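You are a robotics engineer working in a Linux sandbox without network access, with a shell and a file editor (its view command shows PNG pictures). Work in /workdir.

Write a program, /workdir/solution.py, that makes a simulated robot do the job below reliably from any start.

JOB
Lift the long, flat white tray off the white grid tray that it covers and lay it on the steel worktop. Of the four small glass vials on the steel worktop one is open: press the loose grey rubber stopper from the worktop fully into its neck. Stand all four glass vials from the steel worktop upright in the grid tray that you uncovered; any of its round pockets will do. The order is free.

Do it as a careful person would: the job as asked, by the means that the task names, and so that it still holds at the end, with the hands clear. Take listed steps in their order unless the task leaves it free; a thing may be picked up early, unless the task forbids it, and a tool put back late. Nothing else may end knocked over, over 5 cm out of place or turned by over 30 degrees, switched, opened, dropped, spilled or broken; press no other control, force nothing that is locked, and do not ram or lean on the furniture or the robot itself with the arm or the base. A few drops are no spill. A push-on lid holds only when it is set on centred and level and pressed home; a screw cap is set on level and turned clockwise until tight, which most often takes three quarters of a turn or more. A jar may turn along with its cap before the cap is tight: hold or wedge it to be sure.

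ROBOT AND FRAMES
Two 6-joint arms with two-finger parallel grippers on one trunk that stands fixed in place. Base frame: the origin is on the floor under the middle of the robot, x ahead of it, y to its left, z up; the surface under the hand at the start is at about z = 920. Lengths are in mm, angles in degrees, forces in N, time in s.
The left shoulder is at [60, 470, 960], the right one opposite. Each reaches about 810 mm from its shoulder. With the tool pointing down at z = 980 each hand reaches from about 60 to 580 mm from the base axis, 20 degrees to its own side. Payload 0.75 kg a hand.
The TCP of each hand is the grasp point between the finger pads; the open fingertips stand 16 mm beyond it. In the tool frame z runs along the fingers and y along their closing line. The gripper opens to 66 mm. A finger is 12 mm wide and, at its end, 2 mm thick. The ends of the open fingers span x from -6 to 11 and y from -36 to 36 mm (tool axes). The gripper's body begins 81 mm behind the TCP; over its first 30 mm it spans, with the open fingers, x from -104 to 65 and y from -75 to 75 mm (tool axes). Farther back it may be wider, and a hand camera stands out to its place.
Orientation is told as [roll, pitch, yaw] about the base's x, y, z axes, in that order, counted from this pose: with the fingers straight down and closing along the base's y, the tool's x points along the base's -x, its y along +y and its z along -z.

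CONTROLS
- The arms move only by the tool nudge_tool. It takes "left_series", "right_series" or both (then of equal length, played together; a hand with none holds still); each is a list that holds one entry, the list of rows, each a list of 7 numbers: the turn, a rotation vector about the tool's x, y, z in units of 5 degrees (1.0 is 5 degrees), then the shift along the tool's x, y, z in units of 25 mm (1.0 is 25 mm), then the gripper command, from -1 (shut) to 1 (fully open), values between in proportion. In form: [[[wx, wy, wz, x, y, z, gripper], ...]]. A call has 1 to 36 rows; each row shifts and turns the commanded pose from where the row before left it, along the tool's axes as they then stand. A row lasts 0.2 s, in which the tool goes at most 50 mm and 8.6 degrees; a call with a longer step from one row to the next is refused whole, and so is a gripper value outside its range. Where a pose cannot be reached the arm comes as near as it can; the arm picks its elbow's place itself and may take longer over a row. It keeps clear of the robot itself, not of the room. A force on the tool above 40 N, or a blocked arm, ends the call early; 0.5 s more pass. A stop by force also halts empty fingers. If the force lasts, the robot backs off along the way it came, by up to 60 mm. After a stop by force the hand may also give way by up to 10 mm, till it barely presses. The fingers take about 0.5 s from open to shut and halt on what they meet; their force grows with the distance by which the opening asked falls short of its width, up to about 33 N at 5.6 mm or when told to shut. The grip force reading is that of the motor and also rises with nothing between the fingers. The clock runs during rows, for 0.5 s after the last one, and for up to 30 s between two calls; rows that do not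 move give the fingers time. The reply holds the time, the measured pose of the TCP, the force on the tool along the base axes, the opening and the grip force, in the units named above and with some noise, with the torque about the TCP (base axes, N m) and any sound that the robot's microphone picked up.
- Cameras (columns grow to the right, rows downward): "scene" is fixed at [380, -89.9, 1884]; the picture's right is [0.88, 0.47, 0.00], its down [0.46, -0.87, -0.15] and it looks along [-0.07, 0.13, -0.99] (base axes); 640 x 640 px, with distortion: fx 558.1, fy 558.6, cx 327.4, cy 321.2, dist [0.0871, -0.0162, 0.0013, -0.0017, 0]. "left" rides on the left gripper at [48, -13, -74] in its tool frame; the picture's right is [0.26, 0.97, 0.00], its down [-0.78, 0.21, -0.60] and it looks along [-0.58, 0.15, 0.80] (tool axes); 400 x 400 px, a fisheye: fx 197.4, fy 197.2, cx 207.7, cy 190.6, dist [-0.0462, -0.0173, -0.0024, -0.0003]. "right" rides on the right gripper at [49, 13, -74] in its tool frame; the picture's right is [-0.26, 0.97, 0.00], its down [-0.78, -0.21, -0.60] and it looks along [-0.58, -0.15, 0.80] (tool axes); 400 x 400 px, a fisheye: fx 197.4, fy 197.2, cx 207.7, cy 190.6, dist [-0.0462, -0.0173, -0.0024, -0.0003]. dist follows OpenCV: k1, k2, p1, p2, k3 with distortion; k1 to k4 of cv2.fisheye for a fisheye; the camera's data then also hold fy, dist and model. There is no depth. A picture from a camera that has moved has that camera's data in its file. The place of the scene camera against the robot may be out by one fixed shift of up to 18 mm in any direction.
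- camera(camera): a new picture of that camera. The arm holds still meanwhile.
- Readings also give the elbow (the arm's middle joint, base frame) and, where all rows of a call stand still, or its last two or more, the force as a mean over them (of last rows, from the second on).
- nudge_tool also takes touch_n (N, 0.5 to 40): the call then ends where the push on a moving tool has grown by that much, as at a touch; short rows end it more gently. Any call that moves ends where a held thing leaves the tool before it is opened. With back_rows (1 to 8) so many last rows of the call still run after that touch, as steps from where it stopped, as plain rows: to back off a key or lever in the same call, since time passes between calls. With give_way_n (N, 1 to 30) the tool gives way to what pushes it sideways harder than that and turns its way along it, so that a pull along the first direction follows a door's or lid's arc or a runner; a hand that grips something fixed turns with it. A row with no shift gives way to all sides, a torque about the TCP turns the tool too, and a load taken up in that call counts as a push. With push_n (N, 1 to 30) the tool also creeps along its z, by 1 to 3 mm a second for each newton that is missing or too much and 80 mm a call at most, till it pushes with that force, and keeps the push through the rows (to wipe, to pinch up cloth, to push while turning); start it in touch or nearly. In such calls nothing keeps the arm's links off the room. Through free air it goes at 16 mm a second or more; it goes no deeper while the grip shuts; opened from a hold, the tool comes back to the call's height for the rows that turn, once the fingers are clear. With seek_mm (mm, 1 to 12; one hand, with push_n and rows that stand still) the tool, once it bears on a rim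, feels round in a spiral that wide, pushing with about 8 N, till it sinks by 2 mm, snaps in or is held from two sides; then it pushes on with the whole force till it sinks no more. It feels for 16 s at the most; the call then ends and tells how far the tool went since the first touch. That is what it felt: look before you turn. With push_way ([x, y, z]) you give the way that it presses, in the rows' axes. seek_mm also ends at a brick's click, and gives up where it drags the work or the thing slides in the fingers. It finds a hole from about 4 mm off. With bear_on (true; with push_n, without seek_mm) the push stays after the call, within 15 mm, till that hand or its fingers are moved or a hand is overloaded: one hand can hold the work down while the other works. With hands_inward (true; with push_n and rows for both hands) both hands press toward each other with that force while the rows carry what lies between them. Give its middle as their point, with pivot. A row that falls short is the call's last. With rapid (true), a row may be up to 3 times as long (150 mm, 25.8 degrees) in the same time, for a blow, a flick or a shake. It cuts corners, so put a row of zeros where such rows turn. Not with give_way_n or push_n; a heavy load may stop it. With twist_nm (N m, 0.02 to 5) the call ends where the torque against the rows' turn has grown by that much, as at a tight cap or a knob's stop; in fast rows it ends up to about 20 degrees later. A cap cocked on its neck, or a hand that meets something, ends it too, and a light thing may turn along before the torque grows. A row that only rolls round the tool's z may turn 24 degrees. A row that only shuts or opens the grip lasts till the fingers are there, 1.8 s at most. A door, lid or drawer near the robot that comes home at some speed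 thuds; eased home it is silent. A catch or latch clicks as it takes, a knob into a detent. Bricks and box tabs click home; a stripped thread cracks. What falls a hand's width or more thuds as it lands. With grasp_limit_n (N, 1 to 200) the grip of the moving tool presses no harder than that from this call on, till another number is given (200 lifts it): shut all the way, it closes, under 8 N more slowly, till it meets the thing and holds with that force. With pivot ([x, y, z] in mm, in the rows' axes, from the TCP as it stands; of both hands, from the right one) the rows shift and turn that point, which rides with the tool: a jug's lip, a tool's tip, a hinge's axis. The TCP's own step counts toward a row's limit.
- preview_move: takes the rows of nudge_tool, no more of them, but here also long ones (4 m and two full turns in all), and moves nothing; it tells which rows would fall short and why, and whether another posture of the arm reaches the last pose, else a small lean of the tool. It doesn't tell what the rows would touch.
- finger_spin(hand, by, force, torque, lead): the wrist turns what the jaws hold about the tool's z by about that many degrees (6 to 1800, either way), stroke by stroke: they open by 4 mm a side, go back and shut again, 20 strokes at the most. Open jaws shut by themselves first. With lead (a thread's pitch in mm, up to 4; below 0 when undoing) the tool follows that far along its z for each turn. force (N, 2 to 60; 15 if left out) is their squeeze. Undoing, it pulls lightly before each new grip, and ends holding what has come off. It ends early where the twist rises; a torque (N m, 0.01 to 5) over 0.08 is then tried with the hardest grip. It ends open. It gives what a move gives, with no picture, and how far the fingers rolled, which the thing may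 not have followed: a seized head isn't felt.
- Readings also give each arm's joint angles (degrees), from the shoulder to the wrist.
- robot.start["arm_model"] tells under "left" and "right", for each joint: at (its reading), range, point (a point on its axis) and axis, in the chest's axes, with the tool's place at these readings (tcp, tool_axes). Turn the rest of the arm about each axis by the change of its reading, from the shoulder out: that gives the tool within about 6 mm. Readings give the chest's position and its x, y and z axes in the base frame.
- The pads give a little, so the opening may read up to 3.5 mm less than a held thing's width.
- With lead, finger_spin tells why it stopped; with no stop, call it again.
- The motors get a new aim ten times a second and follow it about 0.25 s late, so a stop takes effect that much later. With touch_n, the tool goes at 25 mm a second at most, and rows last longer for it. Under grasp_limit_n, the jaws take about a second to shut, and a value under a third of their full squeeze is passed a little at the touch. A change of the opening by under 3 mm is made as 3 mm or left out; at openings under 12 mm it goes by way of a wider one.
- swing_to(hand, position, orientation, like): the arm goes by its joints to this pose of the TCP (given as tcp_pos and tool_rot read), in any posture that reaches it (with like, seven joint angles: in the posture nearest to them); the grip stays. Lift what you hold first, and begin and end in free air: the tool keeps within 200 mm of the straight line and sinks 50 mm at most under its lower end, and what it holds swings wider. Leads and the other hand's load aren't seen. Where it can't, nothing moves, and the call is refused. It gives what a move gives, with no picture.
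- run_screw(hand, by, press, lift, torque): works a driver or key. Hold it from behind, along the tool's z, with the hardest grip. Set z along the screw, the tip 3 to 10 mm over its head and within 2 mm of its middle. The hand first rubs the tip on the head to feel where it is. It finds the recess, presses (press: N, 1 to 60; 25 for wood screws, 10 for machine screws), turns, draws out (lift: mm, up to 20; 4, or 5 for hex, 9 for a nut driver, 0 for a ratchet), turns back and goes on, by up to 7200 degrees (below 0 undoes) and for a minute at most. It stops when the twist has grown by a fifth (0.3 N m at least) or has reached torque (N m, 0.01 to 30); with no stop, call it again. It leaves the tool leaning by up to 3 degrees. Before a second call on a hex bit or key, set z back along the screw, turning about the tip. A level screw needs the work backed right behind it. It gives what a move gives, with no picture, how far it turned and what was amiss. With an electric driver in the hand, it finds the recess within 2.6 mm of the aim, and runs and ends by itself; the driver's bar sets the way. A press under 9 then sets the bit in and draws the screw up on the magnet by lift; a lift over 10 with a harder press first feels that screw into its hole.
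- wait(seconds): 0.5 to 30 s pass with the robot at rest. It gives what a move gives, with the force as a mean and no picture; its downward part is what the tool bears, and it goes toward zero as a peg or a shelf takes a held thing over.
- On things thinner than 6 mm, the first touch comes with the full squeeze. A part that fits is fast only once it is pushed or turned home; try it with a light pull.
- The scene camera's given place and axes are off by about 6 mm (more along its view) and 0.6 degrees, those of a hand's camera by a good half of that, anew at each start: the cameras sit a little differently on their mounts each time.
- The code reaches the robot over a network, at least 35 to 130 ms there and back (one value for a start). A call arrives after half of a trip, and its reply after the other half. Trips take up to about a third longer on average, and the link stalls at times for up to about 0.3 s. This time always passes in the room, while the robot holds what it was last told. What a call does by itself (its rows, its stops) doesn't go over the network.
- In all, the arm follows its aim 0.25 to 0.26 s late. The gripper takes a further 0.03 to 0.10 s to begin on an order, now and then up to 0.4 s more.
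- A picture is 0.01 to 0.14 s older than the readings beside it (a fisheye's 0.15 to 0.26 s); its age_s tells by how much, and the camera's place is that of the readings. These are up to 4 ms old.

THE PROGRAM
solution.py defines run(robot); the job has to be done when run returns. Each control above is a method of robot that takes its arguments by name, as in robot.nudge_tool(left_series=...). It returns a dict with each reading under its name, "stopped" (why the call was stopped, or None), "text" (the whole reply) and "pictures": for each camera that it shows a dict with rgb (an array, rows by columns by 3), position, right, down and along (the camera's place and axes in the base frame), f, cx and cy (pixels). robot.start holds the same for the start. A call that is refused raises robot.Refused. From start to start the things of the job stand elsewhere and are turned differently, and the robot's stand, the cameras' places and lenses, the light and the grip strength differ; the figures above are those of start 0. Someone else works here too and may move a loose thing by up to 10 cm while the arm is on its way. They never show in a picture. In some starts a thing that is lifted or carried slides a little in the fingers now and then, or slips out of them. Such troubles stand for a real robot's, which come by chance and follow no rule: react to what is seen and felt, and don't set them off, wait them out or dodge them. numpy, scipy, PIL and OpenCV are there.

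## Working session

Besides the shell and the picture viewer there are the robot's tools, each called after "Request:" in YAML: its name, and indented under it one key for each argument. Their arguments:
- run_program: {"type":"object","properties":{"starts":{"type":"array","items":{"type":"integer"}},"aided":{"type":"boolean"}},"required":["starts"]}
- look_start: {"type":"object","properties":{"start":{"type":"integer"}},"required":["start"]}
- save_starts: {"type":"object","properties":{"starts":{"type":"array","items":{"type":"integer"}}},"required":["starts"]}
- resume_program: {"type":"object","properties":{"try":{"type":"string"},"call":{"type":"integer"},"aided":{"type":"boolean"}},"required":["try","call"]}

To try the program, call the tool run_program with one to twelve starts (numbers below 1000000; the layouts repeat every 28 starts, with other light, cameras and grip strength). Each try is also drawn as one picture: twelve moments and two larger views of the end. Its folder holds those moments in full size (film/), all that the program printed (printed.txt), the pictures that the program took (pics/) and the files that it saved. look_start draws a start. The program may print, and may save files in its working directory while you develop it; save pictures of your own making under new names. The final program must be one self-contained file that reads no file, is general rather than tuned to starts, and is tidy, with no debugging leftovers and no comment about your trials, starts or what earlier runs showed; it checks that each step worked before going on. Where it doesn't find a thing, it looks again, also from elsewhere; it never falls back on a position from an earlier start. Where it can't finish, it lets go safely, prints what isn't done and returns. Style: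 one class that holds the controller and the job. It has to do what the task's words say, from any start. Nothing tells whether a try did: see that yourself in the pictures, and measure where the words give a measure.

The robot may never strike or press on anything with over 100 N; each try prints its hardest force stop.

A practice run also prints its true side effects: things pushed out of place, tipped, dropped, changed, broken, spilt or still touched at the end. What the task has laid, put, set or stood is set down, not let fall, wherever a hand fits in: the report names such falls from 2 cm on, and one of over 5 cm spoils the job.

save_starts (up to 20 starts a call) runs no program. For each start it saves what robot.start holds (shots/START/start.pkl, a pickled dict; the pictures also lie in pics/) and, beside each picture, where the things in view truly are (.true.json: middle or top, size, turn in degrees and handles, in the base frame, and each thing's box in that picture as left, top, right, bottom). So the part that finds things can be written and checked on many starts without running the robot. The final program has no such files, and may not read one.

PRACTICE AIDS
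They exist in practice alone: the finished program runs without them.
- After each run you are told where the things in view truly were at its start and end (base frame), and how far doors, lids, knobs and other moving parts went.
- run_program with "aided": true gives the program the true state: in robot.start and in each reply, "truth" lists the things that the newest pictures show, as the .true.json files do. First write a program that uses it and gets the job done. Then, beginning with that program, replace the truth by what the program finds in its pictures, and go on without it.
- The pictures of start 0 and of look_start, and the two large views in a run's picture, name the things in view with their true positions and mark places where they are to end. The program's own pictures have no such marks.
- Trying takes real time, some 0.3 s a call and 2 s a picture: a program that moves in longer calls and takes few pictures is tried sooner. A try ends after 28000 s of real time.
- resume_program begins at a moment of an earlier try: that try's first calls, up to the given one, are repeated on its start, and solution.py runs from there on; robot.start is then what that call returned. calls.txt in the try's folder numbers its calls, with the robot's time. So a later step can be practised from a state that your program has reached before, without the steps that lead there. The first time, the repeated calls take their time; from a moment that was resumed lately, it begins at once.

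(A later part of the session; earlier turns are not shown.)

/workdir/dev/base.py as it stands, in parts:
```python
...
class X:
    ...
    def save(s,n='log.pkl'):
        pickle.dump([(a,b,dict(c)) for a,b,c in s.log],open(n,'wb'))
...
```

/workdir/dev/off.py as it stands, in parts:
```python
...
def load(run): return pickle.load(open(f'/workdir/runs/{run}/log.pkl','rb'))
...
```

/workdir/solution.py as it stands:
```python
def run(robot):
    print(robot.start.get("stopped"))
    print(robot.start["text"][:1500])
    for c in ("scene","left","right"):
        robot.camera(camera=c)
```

Request:
resume_program:
  try: "067_start2018"
  call: 83

```text
start 2018: the program ran to its end; ended at 152 s after 3 calls; force stops 1, the hardest at 40 N; side effects: none; picture: runs/069_start2018/film.png
truly, at the start (base frame, mm): flat white tray middle [430.0, 50.0, 957.0], turned -90.0 degrees; steel worktop top [426.0, 197.0, 920.0], turned -90.0 degrees; glass vial middle [551.0, -247.0, 944.0], turned -180.0 degrees; side grid tray middle [430.0, 50.0, 934.0], turned -90.0 degrees; stoppered vial middle [530.0, 250.0, 944.0], turned -90.0 degrees; stoppered vial middle [520.0, -150.0, 944.0], turned -90.0 degrees; stoppered vial middle [360.0, -250.0, 944.0], turned -90.0 degrees; rubber stopper middle [360.0, -250.0, 966.0], turned -90.0 degrees; rubber stopper middle [330.0, -150.0, 925.0], turned -90.0 degrees; rubber stopper middle [520.0, -150.0, 966.0], turned -90.0 degrees; rubber stopper middle [530.0, 250.0, 966.0], turned -90.0 degrees
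truly, at the end (base frame, mm): flat white tray middle [362.0, 371.0, 929.0], turned -90.0 degrees; steel worktop top [426.0, 197.0, 920.0], turned -90.0 degrees; glass vial middle [551.0, -247.0, 944.0], turned -180.0 degrees; side grid tray middle [430.0, 50.0, 934.0], turned -90.0 degrees; stoppered vial middle [530.0, 250.0, 944.0], turned -90.0 degrees; stoppered vial middle [520.0, -150.0, 944.0], turned -90.0 degrees; stoppered vial middle [360.0, -250.0, 944.0], turned -90.0 degrees; rubber stopper middle [520.0, -150.0, 966.0], turned -90.0 degrees; rubber stopper middle [330.0, -150.0, 925.0], turned -90.0 degrees; rubber stopper middle [530.0, 250.0, 966.0], turned -90.0 degrees; rubber stopper middle [360.0, -250.0, 966.0], turned -90.0 degrees; left grid tray middle [766.0, 96.0, 934.0], turned -90.0 degrees; central grid tray middle [766.0, -126.0, 934.0], turned -90.0 degrees; lane stop peg middle [670.0, 355.0, 928.0], slid to 0.0 (shut 0.0, open 25.0)
truly, parts that move: lane stop peg slides from 0 (shut) to 25 (open) mm: 0 at the start, 0 to 0 on the way, 0 at the end
stopped in row 5 (right hand): the force on the tool passed its limit at 40 N (the readings are from after the stop); the commanded pose is now the measured one
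time_s: 151.3
left_tcp_pos: [120.3, 221.3, 1124.8]
left_tool_rot: [-3.4, -3.5, -73.7]
left_wrist_force: [0.1, -2.9, 5.3]
left_wrist_torque: [0.27, 0.06, 0.03]
left_gripper_width: 42.5
left_gripper_force: 0.0
left_joint angles: [73.7, -20.6, 0.0, 98.7, 3.4, 98.5, 0.5]
left_elbow: [46.1, 518.0, 1262.1]
right_tcp_pos: [406.1, 37.8, 1042.9]
right_tool_rot: [-4.7, -27.2, 43.7]
right_wrist_force: [-14.3, -26.4, -12.0]
right_wrist_torque: [0.35, -0.16, 0.08]
right_gripper_width: 65.9
right_gripper_force: 0.0
right_joint angles: [59.5, 39.9, 0.0, 36.9, -12.0, 78.3, 16.7]
right_elbow: [181.1, -265.1, 1151.9]
right joints allow a turn about the tool's z of: [150.0, -190.0]
chest position: [0.0, -0.1, 960.0]
chest axes: [[1.0, 0.0, 0.0], [0.0, 1.0, 0.0], [0.0, 0.0, 1.0]]
stops so far: 1, the hardest at 40 N
stopped in row 5 (right hand): the force on the tool passed its limit at 40 N (the readings are from after the stop); the commanded pose is now the measured one
```

Request:
resume_program:
  try: "067_start2024"
  call: 49

```text
start 2024: the program ran to its end; ended at 92 s after 3 calls; force stops 0; side effects: none; picture: runs/070_start2024/film.png
truly, at the start (base frame, mm): flat white tray middle [430.0, 150.0, 957.0], turned -90.0 degrees; steel worktop top [427.0, 297.0, 920.0], turned -90.0 degrees; glass vial middle [449.0, -41.0, 944.0], turned 58.0 degrees; side grid tray middle [430.0, 150.0, 934.0], turned -90.0 degrees; stoppered vial middle [530.0, 350.0, 944.0], turned -90.0 degrees; stoppered vial middle [520.0, -50.0, 944.0], turned -90.0 degrees; stoppered vial middle [360.0, -150.0, 944.0], turned -90.0 degrees; rubber stopper middle [360.0, -150.0, 966.0], turned -90.0 degrees; rubber stopper middle [330.0, -50.0, 925.0], turned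 -90.0 degrees; rubber stopper middle [520.0, -50.0, 966.0], turned -90.0 degrees; rubber stopper middle [530.0, 350.0, 966.0], turned -90.0 degrees
truly, at the end (base frame, mm): flat white tray middle [369.0, 469.0, 929.0], turned -90.0 degrees; steel worktop top [427.0, 297.0, 920.0], turned -90.0 degrees; glass vial middle [449.0, -41.0, 944.0], turned 58.0 degrees; side grid tray middle [430.0, 150.0, 934.0], turned -90.0 degrees; stoppered vial middle [530.0, 350.0, 944.0], turned -90.0 degrees; stoppered vial middle [520.0, -50.0, 944.0], turned -90.0 degrees; stoppered vial middle [360.0, -150.0, 944.0], turned -90.0 degrees; rubber stopper middle [530.0, 350.0, 966.0], turned -90.0 degrees; rubber stopper middle [360.0, -150.0, 966.0], turned -90.0 degrees; rubber stopper middle [330.0, -50.0, 925.0], turned -90.0 degrees; lane stop peg middle [670.0, 455.0, 928.0], slid to 0.0 (shut 0.0, open 25.0); steel dish middle [330.0, -510.0, 929.0], turned -90.0 degrees
truly, parts that move: lane stop peg slides from 0 (shut) to 25 (open) mm: 0 at the start, 0 to 0 on the way, 0 at the end
stopped in row 10 (left hand): the held thing left the tool; the commanded pose is now the measured one
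time_s: 91.3
left_tcp_pos: [325.6, 466.5, 950.3]
left_tool_rot: [4.1, 1.1, -90.9]
left_wrist_force: [2.7, -1.2, 1.1]
left_wrist_torque: [0.07, 0.16, 0.04]
left_gripper_width: 12.1
left_gripper_force: 0.1
left_joint angles: [1.6, -16.1, 0.0, 128.7, -1.3, 63.3, -88.8]
left_elbow: [34.1, 470.9, 1264.9]
right_tcp_pos: [127.8, -237.2, 1125.4]
right_tool_rot: [-0.3, -1.3, 73.8]
right_wrist_force: [1.0, 0.7, 0.0]
right_wrist_torque: [0.01, 0.01, 0.04]
right_gripper_width: 65.9
right_gripper_force: 0.0
right_joint angles: [74.1, -21.6, 0.0, 99.2, -0.3, 101.1, 0.2]
right_elbow: [44.8, -523.0, 1261.0]
left joints allow a turn about the tool's z of: [80.0, -260.0]
chest position: [0.2, 0.0, 960.1]
chest axes: [[1.0, 0.0, 0.0], [0.0, 1.0, 0.0], [0.0, 0.0, 1.0]]
stopped in row 10 (left hand): the held thing left the tool; the commanded pose is now the measured one
```

```bash
cd /workdir; cp /tmp/final_v3.py solution.py; ls runs/069_start2018/pics; python3 - <<'E'
from PIL import Image
import glob
fs=sorted(glob.glob('runs/069_start2018/pics/*.png'))
sc=[f for f in fs if 'scene' in f][-1]; r=[f for f in fs if 'right' in f][-1]; l=[f for f in fs if 'left' in f][-1]
im=Image.new('RGB',(1040,800)); im.paste(Image.open(sc),(0,0)); im.paste(Image.open(r),(640,0)); im.paste(Image.open(l),(640,400)); im.save('/tmp/m.png'); print(sc,r,l)
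E
```

```text
108_scene.json
108_scene.png
109_left.json
109_left.png
110_right.json
110_right.png
runs/069_start2018/pics/108_scene.png runs/069_start2018/pics/110_right.png runs/069_start2018/pics/109_left.png
```

View /tmp/m.png

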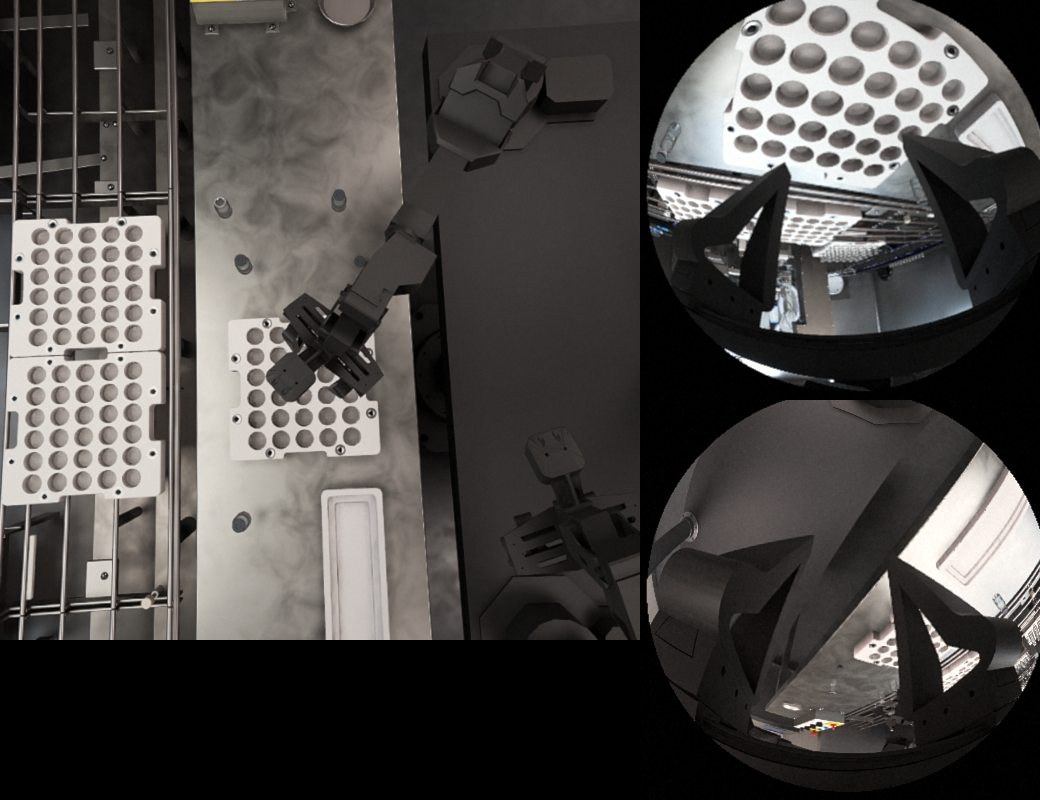

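```bash
cd /workdir; cmp solution.py /tmp/final_v3.py && cmp solution.py runs/067_start2016/solution.py && echo same; python3 - <<'E'
from PIL import Image
import glob
im=Image.new('RGB',(1280,800))
for row,s in enumerate((2018,2027)):
    fs=sorted(glob.glob(f'runs/067_start{s}/pics/*.png'))
    names=[f.split('/')[-1] for f in fs]
    # a survey followed by at most two hand pictures and another survey
    for i,n in enumerate(names):
        if 'scene' in n and i>14:
            j=next((k for k in range(i+1,len(names)) if 'scene' in names[k]),None)
            if j and 1<j-i<=3 and j<len(names)-1:
                print(s,names[i:j+1])
                im.paste(Image.open(fs[i]).resize((400,400)),(0,400*row)); im.paste(Image.open(fs[j-1]),(420,400*row)); im.paste(Image.open(fs[j]).resize((400,400)),(840,400*row)); break
im.save('/tmp/m.png')
E
```

```text
same
2018 ['107_scene.png', '111_right.png', '114_right.png', '119_scene.png']
2027 ['108_scene.png', '111_right.png', '115_scene.png']
```

View /tmp/m.png

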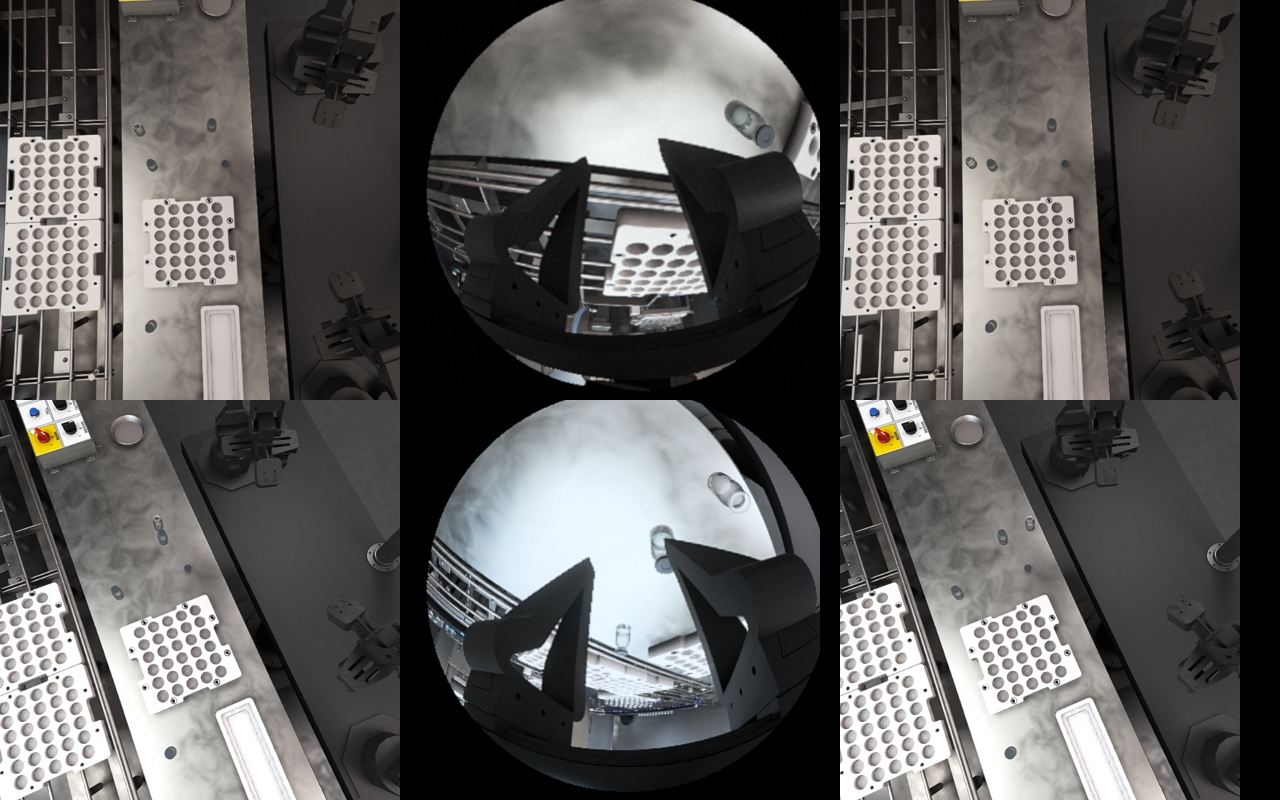

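Request:
run_program:
  starts: [2028,2029,2030,2031,2032,2033,2034,2035]

```text
start 2028: the program ran to its end; ended at 504 s after 289 calls; force stops 0; side effects: none; picture: runs/071_start2028/film.png
truly, at the start (base frame, mm): flat white tray middle [430.0, 50.0, 957.0], turned -90.0 degrees; steel worktop top [426.0, 197.0, 920.0], turned -90.0 degrees; glass vial middle [444.0, -212.0, 944.0], turned 69.0 degrees; side grid tray middle [430.0, 50.0, 934.0], turned -90.0 degrees; stoppered vial middle [530.0, 250.0, 944.0], turned -90.0 degrees; stoppered vial middle [520.0, -150.0, 944.0], turned -90.0 degrees; stoppered vial middle [360.0, -250.0, 944.0], turned -90.0 degrees; rubber stopper middle [360.0, -250.0, 966.0], turned -90.0 degrees; rubber stopper middle [330.0, -150.0, 925.0], turned -90.0 degrees; rubber stopper middle [520.0, -150.0, 966.0], turned -90.0 degrees; rubber stopper middle [530.0, 250.0, 966.0], turned -90.0 degrees
truly, at the end (base frame, mm): flat white tray middle [362.0, 371.0, 929.0], turned -90.0 degrees; steel worktop top [426.0, 197.0, 920.0], turned -90.0 degrees; glass vial middle [358.0, -31.0, 956.0], turned 90.0 degrees; side grid tray middle [430.0, 50.0, 934.0], turned -90.0 degrees; stoppered vial middle [429.0, 131.0, 956.0], turned -108.0 degrees; stoppered vial middle [430.0, -32.0, 956.0], turned -75.0 degrees; stoppered vial middle [503.0, -32.0, 956.0], turned -81.0 degrees; rubber stopper middle [358.0, -31.0, 978.0], turned -82.0 degrees; rubber stopper middle [429.0, 131.0, 978.0], turned -108.0 degrees; rubber stopper middle [430.0, -32.0, 978.0], turned -75.0 degrees; rubber stopper middle [503.0, -32.0, 978.0], turned -81.0 degrees
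truly, parts that move: lane stop peg slides from 0 (shut) to 25 (open) mm: 0 at the start, 0 to 0 on the way, 0 at the end; infeed switch turns from 0 (shut) to 60 (open) degrees: 0 at the start, 0 to 0 on the way, 0 at the end; main switch turns from 0 (shut) to 60 (open) degrees: 60 at the start, 60 to 60 on the way, 60 at the end

start 2029: the program ran to its end; ended at 541 s after 305 calls; force stops 1, the hardest at 40 N; side effects: none; picture: runs/071_start2029/film.png
truly, at the start (base frame, mm): flat white tray middle [430.0, 100.0, 957.0], turned -90.0 degrees; steel worktop top [426.0, 247.0, 920.0], turned -90.0 degrees; glass vial middle [548.0, -206.0, 944.0], turned -99.0 degrees; side grid tray middle [430.0, 100.0, 934.0], turned -90.0 degrees; stoppered vial middle [530.0, 300.0, 944.0], turned -90.0 degrees; stoppered vial middle [520.0, -100.0, 944.0], turned -90.0 degrees; stoppered vial middle [360.0, -200.0, 944.0], turned -90.0 degrees; rubber stopper middle [360.0, -200.0, 966.0], turned -90.0 degrees; rubber stopper middle [330.0, -100.0, 925.0], turned -90.0 degrees; rubber stopper middle [520.0, -100.0, 966.0], turned -90.0 degrees; rubber stopper middle [530.0, 300.0, 966.0], turned -90.0 degrees
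truly, at the end (base frame, mm): flat white tray middle [371.0, 421.0, 929.0], turned -90.0 degrees; steel worktop top [426.0, 247.0, 920.0], turned -90.0 degrees; glass vial middle [358.0, 18.0, 956.0], turned -67.0 degrees; side grid tray middle [430.0, 100.0, 934.0], turned -90.0 degrees; stoppered vial middle [466.0, 181.0, 956.0], turned -102.0 degrees; stoppered vial middle [431.0, 20.0, 956.0], turned -58.0 degrees; stoppered vial middle [502.0, 19.0, 956.0], turned -94.0 degrees; rubber stopper middle [358.0, 18.0, 978.0], turned -82.0 degrees; rubber stopper middle [466.0, 181.0, 978.0], turned -102.0 degrees; rubber stopper middle [431.0, 20.0, 978.0], turned -58.0 degrees; steel dish middle [330.0, -560.0, 929.0], turned -90.0 degrees
truly, parts that move: lane stop peg slides from 0 (shut) to 25 (open) mm: 0 at the start, 0 to 0 on the way, 0 at the end; main switch turns from 0 (shut) to 60 (open) degrees: 60 at the start, 60 to 60 on the way, 60 at the end

start 2030: the program ran to its end; ended at 576 s after 327 calls; force stops 0; side effects: none; picture: runs/071_start2030/film.png
truly, at the start (base frame, mm): flat white tray middle [530.0, 50.0, 957.0], turned -90.0 degrees; steel worktop top [526.0, 197.0, 920.0], turned -90.0 degrees; glass vial middle [567.0, -298.0, 944.0], turned 68.0 degrees; side grid tray middle [530.0, 50.0, 934.0], turned -90.0 degrees; stoppered vial middle [630.0, 250.0, 944.0], turned -90.0 degrees; stoppered vial middle [620.0, -150.0, 944.0], turned -90.0 degrees; stoppered vial middle [460.0, -250.0, 944.0], turned -90.0 degrees; rubber stopper middle [460.0, -250.0, 966.0], turned -90.0 degrees; rubber stopper middle [430.0, -150.0, 925.0], turned -90.0 degrees; rubber stopper middle [620.0,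 -150.0, 966.0], turned -90.0 degrees; doser plunger middle [625.0, 750.0, 1138.0], slid to -0.0 (shut 0.0, open 20.0); digital scale middle [480.0, 970.0, 929.0], turned -90.0 degrees
truly, at the end (base frame, mm): flat white tray middle [457.0, 389.0, 929.0], turned -90.0 degrees; steel worktop top [526.0, 197.0, 920.0], turned -90.0 degrees; glass vial middle [458.0, -30.0, 956.0], turned 97.0 degrees; side grid tray middle [530.0, 50.0, 934.0], turned -90.0 degrees; stoppered vial middle [530.0, 132.0, 956.0], turned -105.0 degrees; stoppered vial middle [531.0, -30.0, 956.0], turned -73.0 degrees; stoppered vial middle [458.0, 35.0, 956.0], turned -55.0 degrees; rubber stopper middle [458.0, -30.0, 978.0], turned -84.0 degrees; rubber stopper middle [458.0, 35.0, 978.0], turned -55.0 degrees; rubber stopper middle [530.0, 132.0, 978.0], turned -105.0 degrees
truly, parts that move: doser plunger slides from 0 (shut) to 20 (open) mm: -0 at the start, -0 to -0 on the way, -0 at the end; lane stop peg slides from 0 (shut) to 25 (open) mm: 0 at the start, 0 to 0 on the way, 0 at the end; main switch turns from 0 (shut) to 60 (open) degrees: 60 at the start, 60 to 60 on the way, 60 at the end; infeed switch turns from 0 (shut) to 60 (open) degrees: 0 at the start, 0 to 0 on the way, 0 at the end

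start 2031: the program ran to its end; ended at 568 s after 319 calls; force stops 1, the hardest at 40 N; side effects: none; picture: runs/071_start2031/film.png
truly, at the start (base frame, mm): flat white tray middle [430.0, 50.0, 957.0], turned -90.0 degrees; steel worktop top [426.0, 197.0, 920.0], turned -90.0 degrees; glass vial middle [353.0, -194.0, 944.0], turned 102.0 degrees; side grid tray middle [430.0, 50.0, 934.0], turned -90.0 degrees; stoppered vial middle [530.0, 250.0, 944.0], turned -90.0 degrees; stoppered vial middle [520.0, -150.0, 944.0], turned -90.0 degrees; stoppered vial middle [360.0, -250.0, 944.0], turned -90.0 degrees; rubber stopper middle [360.0, -250.0, 966.0], turned -90.0 degrees; rubber stopper middle [330.0, -150.0, 925.0], turned -90.0 degrees; rubber stopper middle [520.0, -150.0, 966.0], turned -90.0 degrees; rubber stopper middle [530.0, 250.0, 966.0], turned -90.0 degrees
truly, at the end (base frame, mm): flat white tray middle [366.0, 390.0, 929.0], turned -90.0 degrees; steel worktop top [426.0, 197.0, 920.0], turned -90.0 degrees; glass vial middle [358.0, -30.0, 956.0], turned 114.0 degrees; side grid tray middle [430.0, 50.0, 934.0], turned -90.0 degrees; stoppered vial middle [429.0, 132.0, 956.0], turned -110.0 degrees; stoppered vial middle [431.0, -31.0, 956.0], turned -74.0 degrees; stoppered vial middle [504.0, -30.0, 956.0], turned -80.0 degrees; rubber stopper middle [358.0, -30.0, 978.0], turned -80.0 degrees; rubber stopper middle [429.0, 132.0, 978.0], turned -110.0 degrees; rubber stopper middle [431.0, -31.0, 978.0], turned -74.0 degrees; rubber stopper middle [504.0, -30.0, 978.0], turned -80.0 degrees
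truly, parts that move: lane stop peg slides from 0 (shut) to 25 (open) mm: 0 at the start, 0 to 0 on the way, 0 at the end; infeed switch turns from 0 (shut) to 60 (open) degrees: 0 at the start, 0 to 0 on the way, 0 at the end; main switch turns from 0 (shut) to 60 (open) degrees: 60 at the start, 60 to 60 on the way, 60 at the end
Setback: the open vial is not where it was

start 2032: the program ran to its end; ended at 548 s after 319 calls; force stops 1, the hardest at 40 N; side effects: none; picture: runs/071_start2032/film.png
truly, at the start (base frame, mm): flat white tray middle [430.0, 50.0, 957.0], turned -90.0 degrees; steel worktop top [427.0, 197.0, 920.0], turned -90.0 degrees; glass vial middle [437.0, -150.0, 944.0], turned 46.0 degrees; side grid tray middle [430.0, 50.0, 934.0], turned -90.0 degrees; stoppered vial middle [530.0, 250.0, 944.0], turned -90.0 degrees; stoppered vial middle [520.0, -150.0, 944.0], turned -90.0 degrees; stoppered vial middle [360.0, -250.0, 944.0], turned -90.0 degrees; rubber stopper middle [330.0, -150.0, 925.0], turned -90.0 degrees; rubber stopper middle [360.0, -250.0, 966.0], turned -90.0 degrees; rubber stopper middle [520.0, -150.0, 966.0], turned -90.0 degrees; rubber stopper middle [530.0, 250.0, 966.0], turned -90.0 degrees
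truly, at the end (base frame, mm): flat white tray middle [360.0, 431.0, 929.0], turned -90.0 degrees; steel worktop top [427.0, 197.0, 920.0], turned -90.0 degrees; glass vial middle [358.0, -32.0, 956.0], turned 63.0 degrees; side grid tray middle [430.0, 50.0, 934.0], turned -90.0 degrees; stoppered vial middle [466.0, 130.0, 956.0], turned -106.0 degrees; stoppered vial middle [430.0, -33.0, 956.0], turned -75.0 degrees; stoppered vial middle [503.0, -31.0, 956.0], turned -81.0 degrees; rubber stopper middle [358.0, -32.0, 978.0], turned -83.0 degrees; rubber stopper middle [466.0, 130.0, 978.0], turned -106.0 degrees; rubber stopper middle [430.0, -33.0, 978.0], turned -75.0 degrees; rubber stopper middle [503.0, -31.0, 978.0], turned -81.0 degrees
truly, parts that move: lane stop peg slides from 0 (shut) to 25 (open) mm: 0 at the start, 0 to 0 on the way, 0 at the end

start 2033: the program ran to its end; ended at 518 s after 301 calls; force stops 1, the hardest at 40 N; side effects: none; picture: runs/071_start2033/film.png
truly, at the start (base frame, mm): flat white tray middle [430.0, 50.0, 957.0], turned -90.0 degrees; steel worktop top [426.0, 197.0, 920.0], turned -90.0 degrees; glass vial middle [412.0, -157.0, 944.0], turned 100.0 degrees; side grid tray middle [430.0, 50.0, 934.0], turned -90.0 degrees; stoppered vial middle [530.0, 250.0, 944.0], turned -90.0 degrees; stoppered vial middle [520.0, -150.0, 944.0], turned -90.0 degrees; stoppered vial middle [360.0, -250.0, 944.0], turned -90.0 degrees; rubber stopper middle [330.0, -150.0, 925.0], turned -90.0 degrees; rubber stopper middle [360.0, -250.0, 966.0], turned -90.0 degrees; rubber stopper middle [520.0, -150.0, 966.0], turned -90.0 degrees; rubber stopper middle [530.0, 250.0, 966.0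], turned -90.0 degrees
truly, at the end (base frame, mm): flat white tray middle [362.0, 371.0, 929.0], turned -90.0 degrees; steel worktop top [426.0, 197.0, 920.0], turned -90.0 degrees; glass vial middle [358.0, -30.0, 956.0], turned 114.0 degrees; side grid tray middle [430.0, 50.0, 934.0], turned -90.0 degrees; stoppered vial middle [429.0, 130.0, 956.0], turned -108.0 degrees; stoppered vial middle [430.0, -31.0, 956.0], turned -75.0 degrees; stoppered vial middle [502.0, -32.0, 956.0], turned -81.0 degrees; rubber stopper middle [358.0, -30.0, 978.0], turned -80.0 degrees; rubber stopper middle [429.0, 130.0, 978.0], turned -108.0 degrees; rubber stopper middle [430.0, -31.0, 978.0], turned -75.0 degrees; rubber stopper middle [502.0, -32.0, 978.0], turned -81.0 degrees
truly, parts that move: lane stop peg slides from 0 (shut) to 25 (open) mm: 0 at the start, 0 to 0 on the way, 0 at the end; infeed switch turns from 0 (shut) to 60 (open) degrees: 0 at the start, 0 to 0 on the way, 0 at the end; main switch turns from 0 (shut) to 60 (open) degrees: 60 at the start, 60 to 60 on the way, 60 at the end

start 2034: the program ran to its end; ended at 553 s after 313 calls; force stops 1, the hardest at 40 N; side effects: none; picture: runs/071_start2034/film.png
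truly, at the start (base frame, mm): flat white tray middle [430.0, 50.0, 957.0], turned -90.0 degrees; steel worktop top [426.0, 197.0, 920.0], turned -90.0 degrees; glass vial middle [394.0, -304.0, 944.0], turned 15.0 degrees; side grid tray middle [430.0, 50.0, 934.0], turned -90.0 degrees; stoppered vial middle [530.0, 250.0, 944.0], turned -90.0 degrees; stoppered vial middle [520.0, -150.0, 944.0], turned -90.0 degrees; stoppered vial middle [360.0, -250.0, 944.0], turned -90.0 degrees; rubber stopper middle [360.0, -250.0, 966.0], turned -90.0 degrees; rubber stopper middle [330.0, -150.0, 925.0], turned -90.0 degrees; rubber stopper middle [520.0, -150.0, 966.0], turned -90.0 degrees; rubber stopper middle [530.0, 250.0, 966.0], turned -90.0 degrees
truly, at the end (base frame, mm): flat white tray middle [360.0, 370.0, 929.0], turned -90.0 degrees; steel worktop top [426.0, 197.0, 920.0], turned -90.0 degrees; glass vial middle [358.0, -31.0, 956.0], turned 44.0 degrees; side grid tray middle [430.0, 50.0, 934.0], turned -90.0 degrees; stoppered vial middle [467.0, 130.0, 956.0], turned -105.0 degrees; stoppered vial middle [430.0, -32.0, 956.0], turned -62.0 degrees; stoppered vial middle [503.0, -31.0, 956.0], turned -82.0 degrees; rubber stopper middle [358.0, -31.0, 978.0], turned -81.0 degrees; rubber stopper middle [467.0, 130.0, 978.0], turned -105.0 degrees; rubber stopper middle [430.0, -32.0, 978.0], turned -62.0 degrees; rubber stopper middle [503.0, -31.0, 978.0], turned -82.0 degrees
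truly, parts that move: lane stop peg slides from 0 (shut) to 25 (open) mm: 0 at the start, 0 to 0 on the way, 0 at the end; main switch turns from 0 (shut) to 60 (open) degrees: 60 at the start, 60 to 60 on the way, 60 at the end

start 2035: the program ran to its end; ended at 513 s after 300 calls; force stops 0; side effects: none; picture: runs/071_start2035/film.png
truly, at the start (base frame, mm): flat white tray middle [480.0, 0.0, 957.0], turned -90.0 degrees; steel worktop top [477.0, 147.0, 920.0], turned -90.0 degrees; glass vial middle [426.0, -201.0, 944.0], turned 1.0 degrees; side grid tray middle [480.0, 0.0, 934.0], turned -90.0 degrees; stoppered vial middle [580.0, 200.0, 944.0], turned -90.0 degrees; stoppered vial middle [570.0, -200.0, 944.0], turned -90.0 degrees; stoppered vial middle [410.0, -300.0, 944.0], turned -90.0 degrees; rubber stopper middle [380.0, -200.0, 925.0], turned -90.0 degrees; rubber stopper middle [410.0, -300.0, 966.0], turned -90.0 degrees; rubber stopper middle [570.0, -200.0, 966.0], turned -90.0 degrees; rubber stopper middle [580.0, 200.0, 966.0], turned -90.0 degrees
truly, at the end (base frame, mm): flat white tray middle [409.0, 322.0, 929.0], turned -91.0 degrees; steel worktop top [477.0, 147.0, 920.0], turned -90.0 degrees; glass vial middle [408.0, -80.0, 956.0], turned 13.0 degrees; side grid tray middle [480.0, 0.0, 934.0], turned -90.0 degrees; stoppered vial middle [481.0, 81.0, 956.0], turned -111.0 degrees; stoppered vial middle [480.0, -82.0, 956.0], turned -73.0 degrees; stoppered vial middle [552.0, -82.0, 956.0], turned -77.0 degrees; rubber stopper middle [408.0, -80.0, 978.0], turned -83.0 degrees; rubber stopper middle [480.0, -82.0, 978.0], turned -73.0 degrees; rubber stopper middle [481.0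, 81.0, 978.0], turned -111.0 degrees
truly, parts that move: lane stop peg slides from 0 (shut) to 25 (open) mm: 0 at the start, 0 to 0 on the way, 0 at the end; infeed switch turns from 0 (shut) to 60 (open) degrees: 0 at the start, 0 to 0 on the way, 0 at the end; main switch turns from 0 (shut) to 60 (open) degrees: 60 at the start, 60 to 60 on the way, 60 at the end
```

Request:
run_program:
  starts: [2036,2037,2038,2039,2040,2041,2042,2043]

```text
start 2036: the program ran to its end; ended at 502 s after 298 calls; force stops 1, the hardest at 40 N; side effects: none; picture: runs/072_start2036/film.png
truly, at the start (base frame, mm): flat white tray middle [430.0, 50.0, 957.0], turned -90.0 degrees; steel worktop top [426.0, 197.0, 920.0], turned -90.0 degrees; glass vial middle [313.0, -214.0, 944.0], turned -47.0 degrees; side grid tray middle [430.0, 50.0, 934.0], turned -90.0 degrees; stoppered vial middle [530.0, 250.0, 944.0], turned -90.0 degrees; stoppered vial middle [520.0, -150.0, 944.0], turned -90.0 degrees; stoppered vial middle [360.0, -250.0, 944.0], turned -90.0 degrees; rubber stopper middle [330.0, -150.0, 925.0], turned -90.0 degrees; rubber stopper middle [360.0, -250.0, 966.0], turned -90.0 degrees; rubber stopper middle [520.0, -150.0, 966.0], turned -90.0 degrees; rubber stopper middle [530.0, 250.0, 966.0], turned -90.0 degrees
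truly, at the end (base frame, mm): flat white tray middle [359.0, 370.0, 929.0], turned -90.0 degrees; steel worktop top [426.0, 197.0, 920.0], turned -90.0 degrees; glass vial middle [358.0, -30.0, 956.0], turned 9.0 degrees; side grid tray middle [430.0, 50.0, 934.0], turned -90.0 degrees; stoppered vial middle [429.0, 132.0, 956.0], turned -108.0 degrees; stoppered vial middle [430.0, -32.0, 956.0], turned -75.0 degrees; stoppered vial middle [503.0, -32.0, 956.0], turned -81.0 degrees; rubber stopper middle [358.0, -30.0, 978.0], turned -82.0 degrees; rubber stopper middle [429.0, 132.0, 978.0], turned -108.0 degrees; rubber stopper middle [430.0, -32.0, 978.0], turned -75.0 degrees; rubber stopper middle [503.0, -32.0, 978.0], turned -81.0 degrees
truly, parts that move: lane stop peg slides from 0 (shut) to 25 (open) mm: 0 at the start, 0 to 0 on the way, 0 at the end; infeed switch turns from 0 (shut) to 60 (open) degrees: 0 at the start, 0 to 0 on the way, 0 at the end; main switch turns from 0 (shut) to 60 (open) degrees: 60 at the start, 60 to 60 on the way, 60 at the end

start 2037: the program ran to its end; ended at 554 s after 321 calls; force stops 0; side effects: none; picture: runs/072_start2037/film.png
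truly, at the start (base frame, mm): flat white tray middle [430.0, 50.0, 957.0], turned -90.0 degrees; steel worktop top [426.0, 197.0, 920.0], turned -90.0 degrees; glass vial middle [410.0, -246.0, 944.0], turned 74.0 degrees; side grid tray middle [430.0, 50.0, 934.0], turned -90.0 degrees; stoppered vial middle [530.0, 250.0, 944.0], turned -90.0 degrees; stoppered vial middle [520.0, -150.0, 944.0], turned -90.0 degrees; stoppered vial middle [360.0, -250.0, 944.0], turned -90.0 degrees; rubber stopper middle [360.0, -250.0, 966.0], turned -90.0 degrees; rubber stopper middle [330.0, -150.0, 925.0], turned -90.0 degrees; rubber stopper middle [520.0, -150.0, 966.0], turned -90.0 degrees; doser plunger middle [525.0, 750.0, 1138.0], slid to -0.0 (shut 0.0, open 20.0); digital scale tare button middle [294.0, 915.0, 939.0], slid to -0.0 (shut 0.0, open 2.0); digital scale middle [380.0, 970.0, 929.0], turned -90.0 degrees
truly, at the end (base frame, mm): flat white tray middle [361.0, 369.0, 929.0], turned -90.0 degrees; steel worktop top [426.0, 197.0, 920.0], turned -90.0 degrees; glass vial middle [358.0, -31.0, 956.0], turned 96.0 degrees; side grid tray middle [430.0, 50.0, 934.0], turned -90.0 degrees; stoppered vial middle [429.0, 132.0, 956.0], turned -108.0 degrees; stoppered vial middle [430.0, -32.0, 956.0], turned -74.0 degrees; stoppered vial middle [504.0, -31.0, 956.0], turned -81.0 degrees; rubber stopper middle [358.0, -31.0, 978.0], turned -83.0 degrees; rubber stopper middle [429.0, 132.0, 978.0], turned -108.0 degrees; rubber stopper middle [430.0, -32.0, 978.0], turned -74.0 degrees; rubber stopper middle [504.0, -31.0, 978.0], turned -81.0 degrees
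truly, parts that move: doser plunger slides from 0 (shut) to 20 (open) mm: -0 at the start, -0 to -0 on the way, -0 at the end; digital scale tare button slides from 0 (shut) to 2 (open) mm: -0 at the start, -0 to -0 on the way, -0 at the end; lane stop peg slides from 0 (shut) to 25 (open) mm: 0 at the start, 0 to 0 on the way, 0 at the end; infeed switch turns from 0 (shut) to 60 (open) degrees: 0 at the start, 0 to 0 on the way, 0 at the end; main switch turns from 0 (shut) to 60 (open) degrees: 60 at the start, 60 to 60 on the way, 60 at the end

start 2038: the program ran to its end; ended at 560 s after 327 calls; force stops 0; side effects: none; picture: runs/072_start2038/film.png
truly, at the start (base frame, mm): flat white tray middle [430.0, 50.0, 957.0], turned -90.0 degrees; steel worktop top [427.0, 197.0, 920.0], turned -90.0 degrees; glass vial middle [377.0, -147.0, 944.0], turned -23.0 degrees; side grid tray middle [430.0, 50.0, 934.0], turned -90.0 degrees; stoppered vial middle [530.0, 250.0, 944.0], turned -90.0 degrees; stoppered vial middle [520.0, -150.0, 944.0], turned -90.0 degrees; stoppered vial middle [360.0, -250.0, 944.0], turned -90.0 degrees; rubber stopper middle [360.0, -250.0, 966.0], turned -90.0 degrees; rubber stopper middle [330.0, -150.0, 925.0], turned -90.0 degrees; rubber stopper middle [520.0, -150.0, 966.0], turned -90.0 degrees; rubber stopper middle [530.0, 250.0, 966.0], turned -90.0 degrees
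truly, at the end (base frame, mm): flat white tray middle [363.0, 371.0, 929.0], turned -90.0 degrees; steel worktop top [427.0, 197.0, 920.0], turned -90.0 degrees; glass vial middle [358.0, -30.0, 956.0], turned -12.0 degrees; side grid tray middle [430.0, 50.0, 934.0], turned -90.0 degrees; stoppered vial middle [430.0, 132.0, 956.0], turned -108.0 degrees; stoppered vial middle [431.0, -30.0, 956.0], turned -74.0 degrees; stoppered vial middle [502.0, -32.0, 956.0], turned -81.0 degrees; rubber stopper middle [358.0, -30.0, 978.0], turned -81.0 degrees; rubber stopper middle [430.0, 132.0, 978.0], turned -108.0 degrees; rubber stopper middle [431.0, -30.0, 978.0], turned -74.0 degrees; rubber stopper middle [502.0, -32.0, 978.0], turned -81.0 degrees
truly, parts that move: lane stop peg slides from 0 (shut) to 25 (open) mm: 0 at the start, 0 to 0 on the way, 0 at the end; infeed switch turns from 0 (shut) to 60 (open) degrees: 0 at the start, 0 to 0 on the way, 0 at the end

start 2039: the program ran to its end; ended at 527 s after 299 calls; force stops 1, the hardest at 40 N; side effects: none; picture: runs/072_start2039/film.png
truly, at the start (base frame, mm): flat white tray middle [430.0, 100.0, 957.0], turned -90.0 degrees; steel worktop top [426.0, 247.0, 920.0], turned -90.0 degrees; glass vial middle [381.0, -109.0, 944.0], turned -166.0 degrees; side grid tray middle [430.0, 100.0, 934.0], turned -90.0 degrees; stoppered vial middle [530.0, 300.0, 944.0], turned -90.0 degrees; stoppered vial middle [520.0, -100.0, 944.0], turned -90.0 degrees; stoppered vial middle [360.0, -200.0, 944.0], turned -90.0 degrees; rubber stopper middle [360.0, -200.0, 966.0], turned -90.0 degrees; rubber stopper middle [330.0, -100.0, 925.0], turned -90.0 degrees;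 rubber stopper middle [520.0, -100.0, 966.0], turned -90.0 degrees; rubber stopper middle [530.0, 300.0, 966.0], turned -90.0 degrees
truly, at the end (base frame, mm): flat white tray middle [366.0, 481.0, 929.0], turned -90.0 degrees; steel worktop top [426.0, 247.0, 920.0], turned -90.0 degrees; glass vial middle [357.0, 19.0, 956.0], turned -154.0 degrees; side grid tray middle [430.0, 100.0, 934.0], turned -90.0 degrees; stoppered vial middle [502.0, 181.0, 956.0], turned -102.0 degrees; stoppered vial middle [429.0, 18.0, 956.0], turned -76.0 degrees; stoppered vial middle [502.0, 19.0, 956.0], turned -94.0 degrees; rubber stopper middle [357.0, 19.0, 978.0], turned -83.0 degrees; rubber stopper middle [429.0, 18.0, 978.0], turned -76.0 degrees; rubber stopper middle [502.0, 181.0, 978.0], turned -102.0 degrees; steel dish middle [330.0, -560.0, 929.0], turned -90.0 degrees; rubber stopper middle [502.0, 19.0, 978.0], turned -94.0 degrees
truly, parts that move: lane stop peg slides from 0 (shut) to 25 (open) mm: 0 at the start, 0 to 0 on the way, 0 at the end

start 2040: the program ran to its end; ended at 512 s after 299 calls; force stops 1, the hardest at 40 N; side effects: none; picture: runs/072_start2040/film.png
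truly, at the start (base frame, mm): flat white tray middle [430.0, 50.0, 957.0], turned -90.0 degrees; steel worktop top [427.0, 197.0, 920.0], turned -90.0 degrees; glass vial middle [428.0, -271.0, 944.0], turned 54.0 degrees; side grid tray middle [430.0, 50.0, 934.0], turned -90.0 degrees; stoppered vial middle [530.0, 250.0, 944.0], turned -90.0 degrees; stoppered vial middle [520.0, -150.0, 944.0], turned -90.0 degrees; stoppered vial middle [360.0, -250.0, 944.0], turned -90.0 degrees; rubber stopper middle [360.0, -250.0, 966.0], turned -90.0 degrees; rubber stopper middle [330.0, -150.0, 925.0], turned -90.0 degrees; rubber stopper middle [520.0, -150.0, 966.0], turned -90.0 degrees; rubber stopper middle [530.0, 250.0, 966.0], turned -90.0 degrees; steel dish middle [330.0, -610.0, 929.0], turned -90.0 degrees
truly, at the end (base frame, mm): flat white tray middle [370.0, 370.0, 929.0], turned -91.0 degrees; steel worktop top [427.0, 197.0, 920.0], turned -90.0 degrees; glass vial middle [358.0, -31.0, 956.0], turned 80.0 degrees; side grid tray middle [430.0, 50.0, 934.0], turned -90.0 degrees; stoppered vial middle [429.0, 131.0, 956.0], turned -108.0 degrees; stoppered vial middle [430.0, -31.0, 956.0], turned -74.0 degrees; stoppered vial middle [503.0, -31.0, 956.0], turned -81.0 degrees; rubber stopper middle [358.0, -31.0, 978.0], turned -83.0 degrees; rubber stopper middle [429.0, 131.0, 978.0], turned -108.0 degrees; rubber stopper middle [430.0, -31.0, 978.0], turned -74.0 degrees; rubber stopper middle [503.0, -31.0, 978.0], turned -81.0 degrees
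truly, parts that move: lane stop peg slides from 0 (shut) to 25 (open) mm: 0 at the start, 0 to 0 on the way, 0 at the end; infeed switch turns from 0 (shut) to 60 (open) degrees: 0 at the start, 0 to 0 on the way, 0 at the end

start 2041: the program ran to its end; ended at 524 s after 296 calls; force stops 1, the hardest at 40 N; side effects: none; picture: runs/072_start2041/film.png
truly, at the start (base frame, mm): flat white tray middle [430.0, 50.0, 957.0], turned -90.0 degrees; steel worktop top [427.0, 197.0, 920.0], turned -90.0 degrees; glass vial middle [382.0, -195.0, 944.0], turned 116.0 degrees; side grid tray middle [430.0, 50.0, 934.0], turned -90.0 degrees; stoppered vial middle [530.0, 250.0, 944.0], turned -90.0 degrees; stoppered vial middle [520.0, -150.0, 944.0], turned -90.0 degrees; stoppered vial middle [360.0, -250.0, 944.0], turned -90.0 degrees; rubber stopper middle [360.0, -250.0, 966.0], turned -90.0 degrees; rubber stopper middle [330.0, -150.0, 925.0], turned -90.0 degrees; rubber stopper middle [520.0, -150.0, 966.0], turned -90.0 degrees; rubber stopper middle [530.0, 250.0, 966.0], turned -90.0 degrees
truly, at the end (base frame, mm): flat white tray middle [372.0, 369.0, 929.0], turned -90.0 degrees; steel worktop top [427.0, 197.0, 920.0], turned -90.0 degrees; glass vial middle [358.0, -31.0, 956.0], turned 131.0 degrees; side grid tray middle [430.0, 50.0, 934.0], turned -90.0 degrees; stoppered vial middle [429.0, 132.0, 956.0], turned -109.0 degrees; stoppered vial middle [430.0, -32.0, 956.0], turned -74.0 degrees; stoppered vial middle [503.0, -32.0, 956.0], turned -80.0 degrees; rubber stopper middle [358.0, -31.0, 978.0], turned -81.0 degrees; rubber stopper middle [429.0, 132.0, 978.0], turned -109.0 degrees; rubber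 stopper middle [430.0, -32.0, 978.0], turned -74.0 degrees
truly, parts that move: lane stop peg slides from 0 (shut) to 25 (open) mm: 0 at the start, 0 to 0 on the way, 0 at the end; infeed switch turns from 0 (shut) to 60 (open) degrees: 0 at the start, 0 to 0 on the way, 0 at the end; main switch turns from 0 (shut) to 60 (open) degrees: 60 at the start, 60 to 60 on the way, 60 at the end

start 2042: the program ran to its end; ended at 500 s after 298 calls; force stops 1, the hardest at 40 N; side effects: none; picture: runs/072_start2042/film.png
truly, at the start (base frame, mm): flat white tray middle [430.0, 100.0, 957.0], turned -90.0 degrees; steel worktop top [427.0, 247.0, 920.0], turned -90.0 degrees; glass vial middle [418.0, -131.0, 944.0], turned 52.0 degrees; side grid tray middle [430.0, 100.0, 934.0], turned -90.0 degrees; stoppered vial middle [530.0, 300.0, 944.0], turned -90.0 degrees; stoppered vial middle [520.0, -100.0, 944.0], turned -90.0 degrees; stoppered vial middle [360.0, -200.0, 944.0], turned -90.0 degrees; rubber stopper middle [360.0, -200.0, 966.0], turned -90.0 degrees; rubber stopper middle [330.0, -100.0, 925.0], turned -90.0 degrees; rubber stopper middle [520.0, -100.0, 966.0], turned -90.0 degrees; rubber stopper middle [530.0, 300.0, 966.0], turned -90.0 degrees
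truly, at the end (base frame, mm): flat white tray middle [368.0, 421.0, 929.0], turned -91.0 degrees; steel worktop top [427.0, 247.0, 920.0], turned -90.0 degrees; glass vial middle [358.0, 19.0, 956.0], turned 66.0 degrees; side grid tray middle [430.0, 100.0, 934.0], turned -90.0 degrees; stoppered vial middle [466.0, 181.0, 956.0], turned -105.0 degrees; stoppered vial middle [430.0, 18.0, 956.0], turned -76.0 degrees; stoppered vial middle [504.0, 20.0, 956.0], turned -83.0 degrees; rubber stopper middle [358.0, 19.0, 978.0], turned -84.0 degrees; rubber stopper middle [466.0, 181.0, 978.0], turned -105.0 degrees; rubber stopper middle [430.0, 18.0, 978.0], turned -76.0 degrees; steel dish middle [330.0, -560.0, 929.0], turned -90.0 degrees
truly, parts that move: lane stop peg slides from 0 (shut) to 25 (open) mm: 0 at the start, 0 to 0 on the way, 0 at the end; main switch turns from 0 (shut) to 60 (open) degrees: 60 at the start, 60 to 60 on the way, 60 at the end

start 2043: the program ran to its end; ended at 577 s after 331 calls; force stops 1, the hardest at 40 N; side effects: none; picture: runs/072_start2043/film.png
truly, at the start (base frame, mm): flat white tray middle [430.0, 100.0, 957.0], turned -90.0 degrees; glass vial middle [404.0, -222.0, 944.0], turned 128.0 degrees; side grid tray middle [430.0, 100.0, 934.0], turned -90.0 degrees; stoppered vial middle [530.0, 300.0, 944.0], turned -90.0 degrees; stoppered vial middle [520.0, -100.0, 944.0], turned -90.0 degrees; stoppered vial middle [360.0, -200.0, 944.0], turned -90.0 degrees; rubber stopper middle [360.0, -200.0, 966.0], turned -90.0 degrees; rubber stopper middle [330.0, -100.0, 925.0], turned -90.0 degrees; rubber stopper middle [520.0, -100.0, 966.0], turned -90.0 degrees; rubber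 stopper middle [530.0, 300.0, 966.0], turned -90.0 degrees
truly, at the end (base frame, mm): flat white tray middle [361.0, 521.0, 929.0], turned -90.0 degrees; steel worktop top [426.0, 247.0, 920.0], turned -90.0 degrees; glass vial middle [358.0, 19.0, 956.0], turned 176.0 degrees; side grid tray middle [430.0, 100.0, 934.0], turned -90.0 degrees; stoppered vial middle [467.0, 180.0, 956.0], turned -104.0 degrees; stoppered vial middle [430.0, 18.0, 956.0], turned -76.0 degrees; stoppered vial middle [503.0, 18.0, 956.0], turned -93.0 degrees; rubber stopper middle [358.0, 19.0, 978.0], turned -86.0 degrees; rubber stopper middle [467.0, 180.0, 978.0], turned -104.0 degrees; rubber stopper middle [430.0, 18.0, 978.0], turned -76.0 degrees; steel dish middle [330.0, -560.0, 929.0], turned -90.0 degrees
truly, parts that move: lane stop peg slides from 0 (shut) to 25 (open) mm: 0 at the start, 0 to 0 on the way, 0 at the end; infeed switch turns from 0 (shut) to 60 (open) degrees: 0 at the start, 0 to 0 on the way, 0 at the end; main switch turns from 0 (shut) to 60 (open) degrees: 60 at the start, 60 to 60 on the way, 60 at the end
```

```bash
cd /workdir; cmp solution.py /tmp/final_v3.py && echo same; python3 - <<'E'
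import glob,re,json
import numpy as np
from PIL import Image
dirs=sorted(glob.glob('runs/067_*')+glob.glob('runs/071_*')+glob.glob('runs/072_*'))
for d in dirs:
    c=[l.split() for l in open(d+'/calls.txt')]
    n=[x[3] for x in c]
    dbl=[(i+1,len(n)) for i in range(3,len(n)-1) if n[i]==n[i+1]=='swing_to']
    lone=[i+1 for i in range(7,len(n)-1) if n[i]=='swing_to' and n[i+1]=='nudge_tool' and n[i-1]!='swing_to' and i<len(n)-12 and not (i+2<len(n) and n[i+2]=='swing_to')]
    print(d[-4:],'stop during press (call, of):',dbl,'other:',lone)
im=Image.new('RGB',(1280,720))
fs=sorted(glob.glob('runs/071_start2031/pics/*.png')); names=[f.split('/')[-1] for f in fs]
for i,n in enumerate(names):
    if 'scene' in n and i>14:
        j=next((k for k in range(i+1,len(names)) if 'scene' in names[k]),None)
        if j and 1<j-i<=4 and j<len(names)-1:
            print(names[i:j+1]); im.paste(Image.open(fs[i]).resize((400,400)),(0,0)); im.paste(Image.open(fs[j-1]),(420,0)); im.paste(Image.open(fs[j]).resize((400,400)),(840,0)); break
G={2029:(430,100),2030:(530,50),2035:(480,0),2041:(430,50),2042:(430,100),2043:(430,100)}
for k,(s,g) in enumerate(G.items()):
    f=sorted(glob.glob(f'runs/07[12]_start{s}/pics/*scene.png'))[-1]; c=json.load(open(f[:-4]+'.json'))
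    p=np.array([*g,960])-c['position']; z=p@c['along']; u=c['f']*(p@c['right'])/z+c['cx']; v=c['f']*(p@c['down'])/z+c['cy']
    im.paste(Image.open(f).crop((int(u-100),int(v-100),int(u+100),int(v+100))).resize((210,210),Image.LANCZOS),(212*k,420))
im.save('/tmp/m.png')
E
```

```text
same
2016 stop during press (call, of): [] other: []
2017 stop during press (call, of): [(326, 331)] other: []
2018 stop during press (call, of): [(315, 321)] other: []
2019 stop during press (call, of): [(296, 301)] other: []
2020 stop during press (call, of): [] other: []
2021 stop during press (call, of): [(323, 329)] other: []
2022 stop during press (call, of): [] other: []
2023 stop during press (call, of): [] other: []
2024 stop during press (call, of): [] other: [50]
2025 stop during press (call, of): [] other: []
2026 stop during press (call, of): [] other: []
2027 stop during press (call, of): [(309, 315)] other: []
2028 stop during press (call, of): [] other: []
2029 stop during press (call, of): [(300, 305)] other: []
2030 stop during press (call, of): [] other: []
2031 stop during press (call, of): [(314, 319)] other: []
2032 stop during press (call, of): [(313, 319)] other: []
2033 stop during press (call, of): [(295, 301)] other: []
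2034 stop during press (call, of): [(308, 313)] other: []
2035 stop during press (call, of): [] other: []
2036 stop during press (call, of): [(292, 298)] other: []
2037 stop during press (call, of): [] other: []
2038 stop during press (call, of): [] other: []
2039 stop during press (call, of): [(293, 299)] other: []
2040 stop during press (call, of): [(293, 299)] other: []
2041 stop during press (call, of): [(290, 296)] other: []
2042 stop during press (call, of): [(292, 298)] other: []
2043 stop during press (call, of): [(325, 331)] other: []
['109_scene.png', '112_right.png', '116_right.png', '120_scene.png']
```

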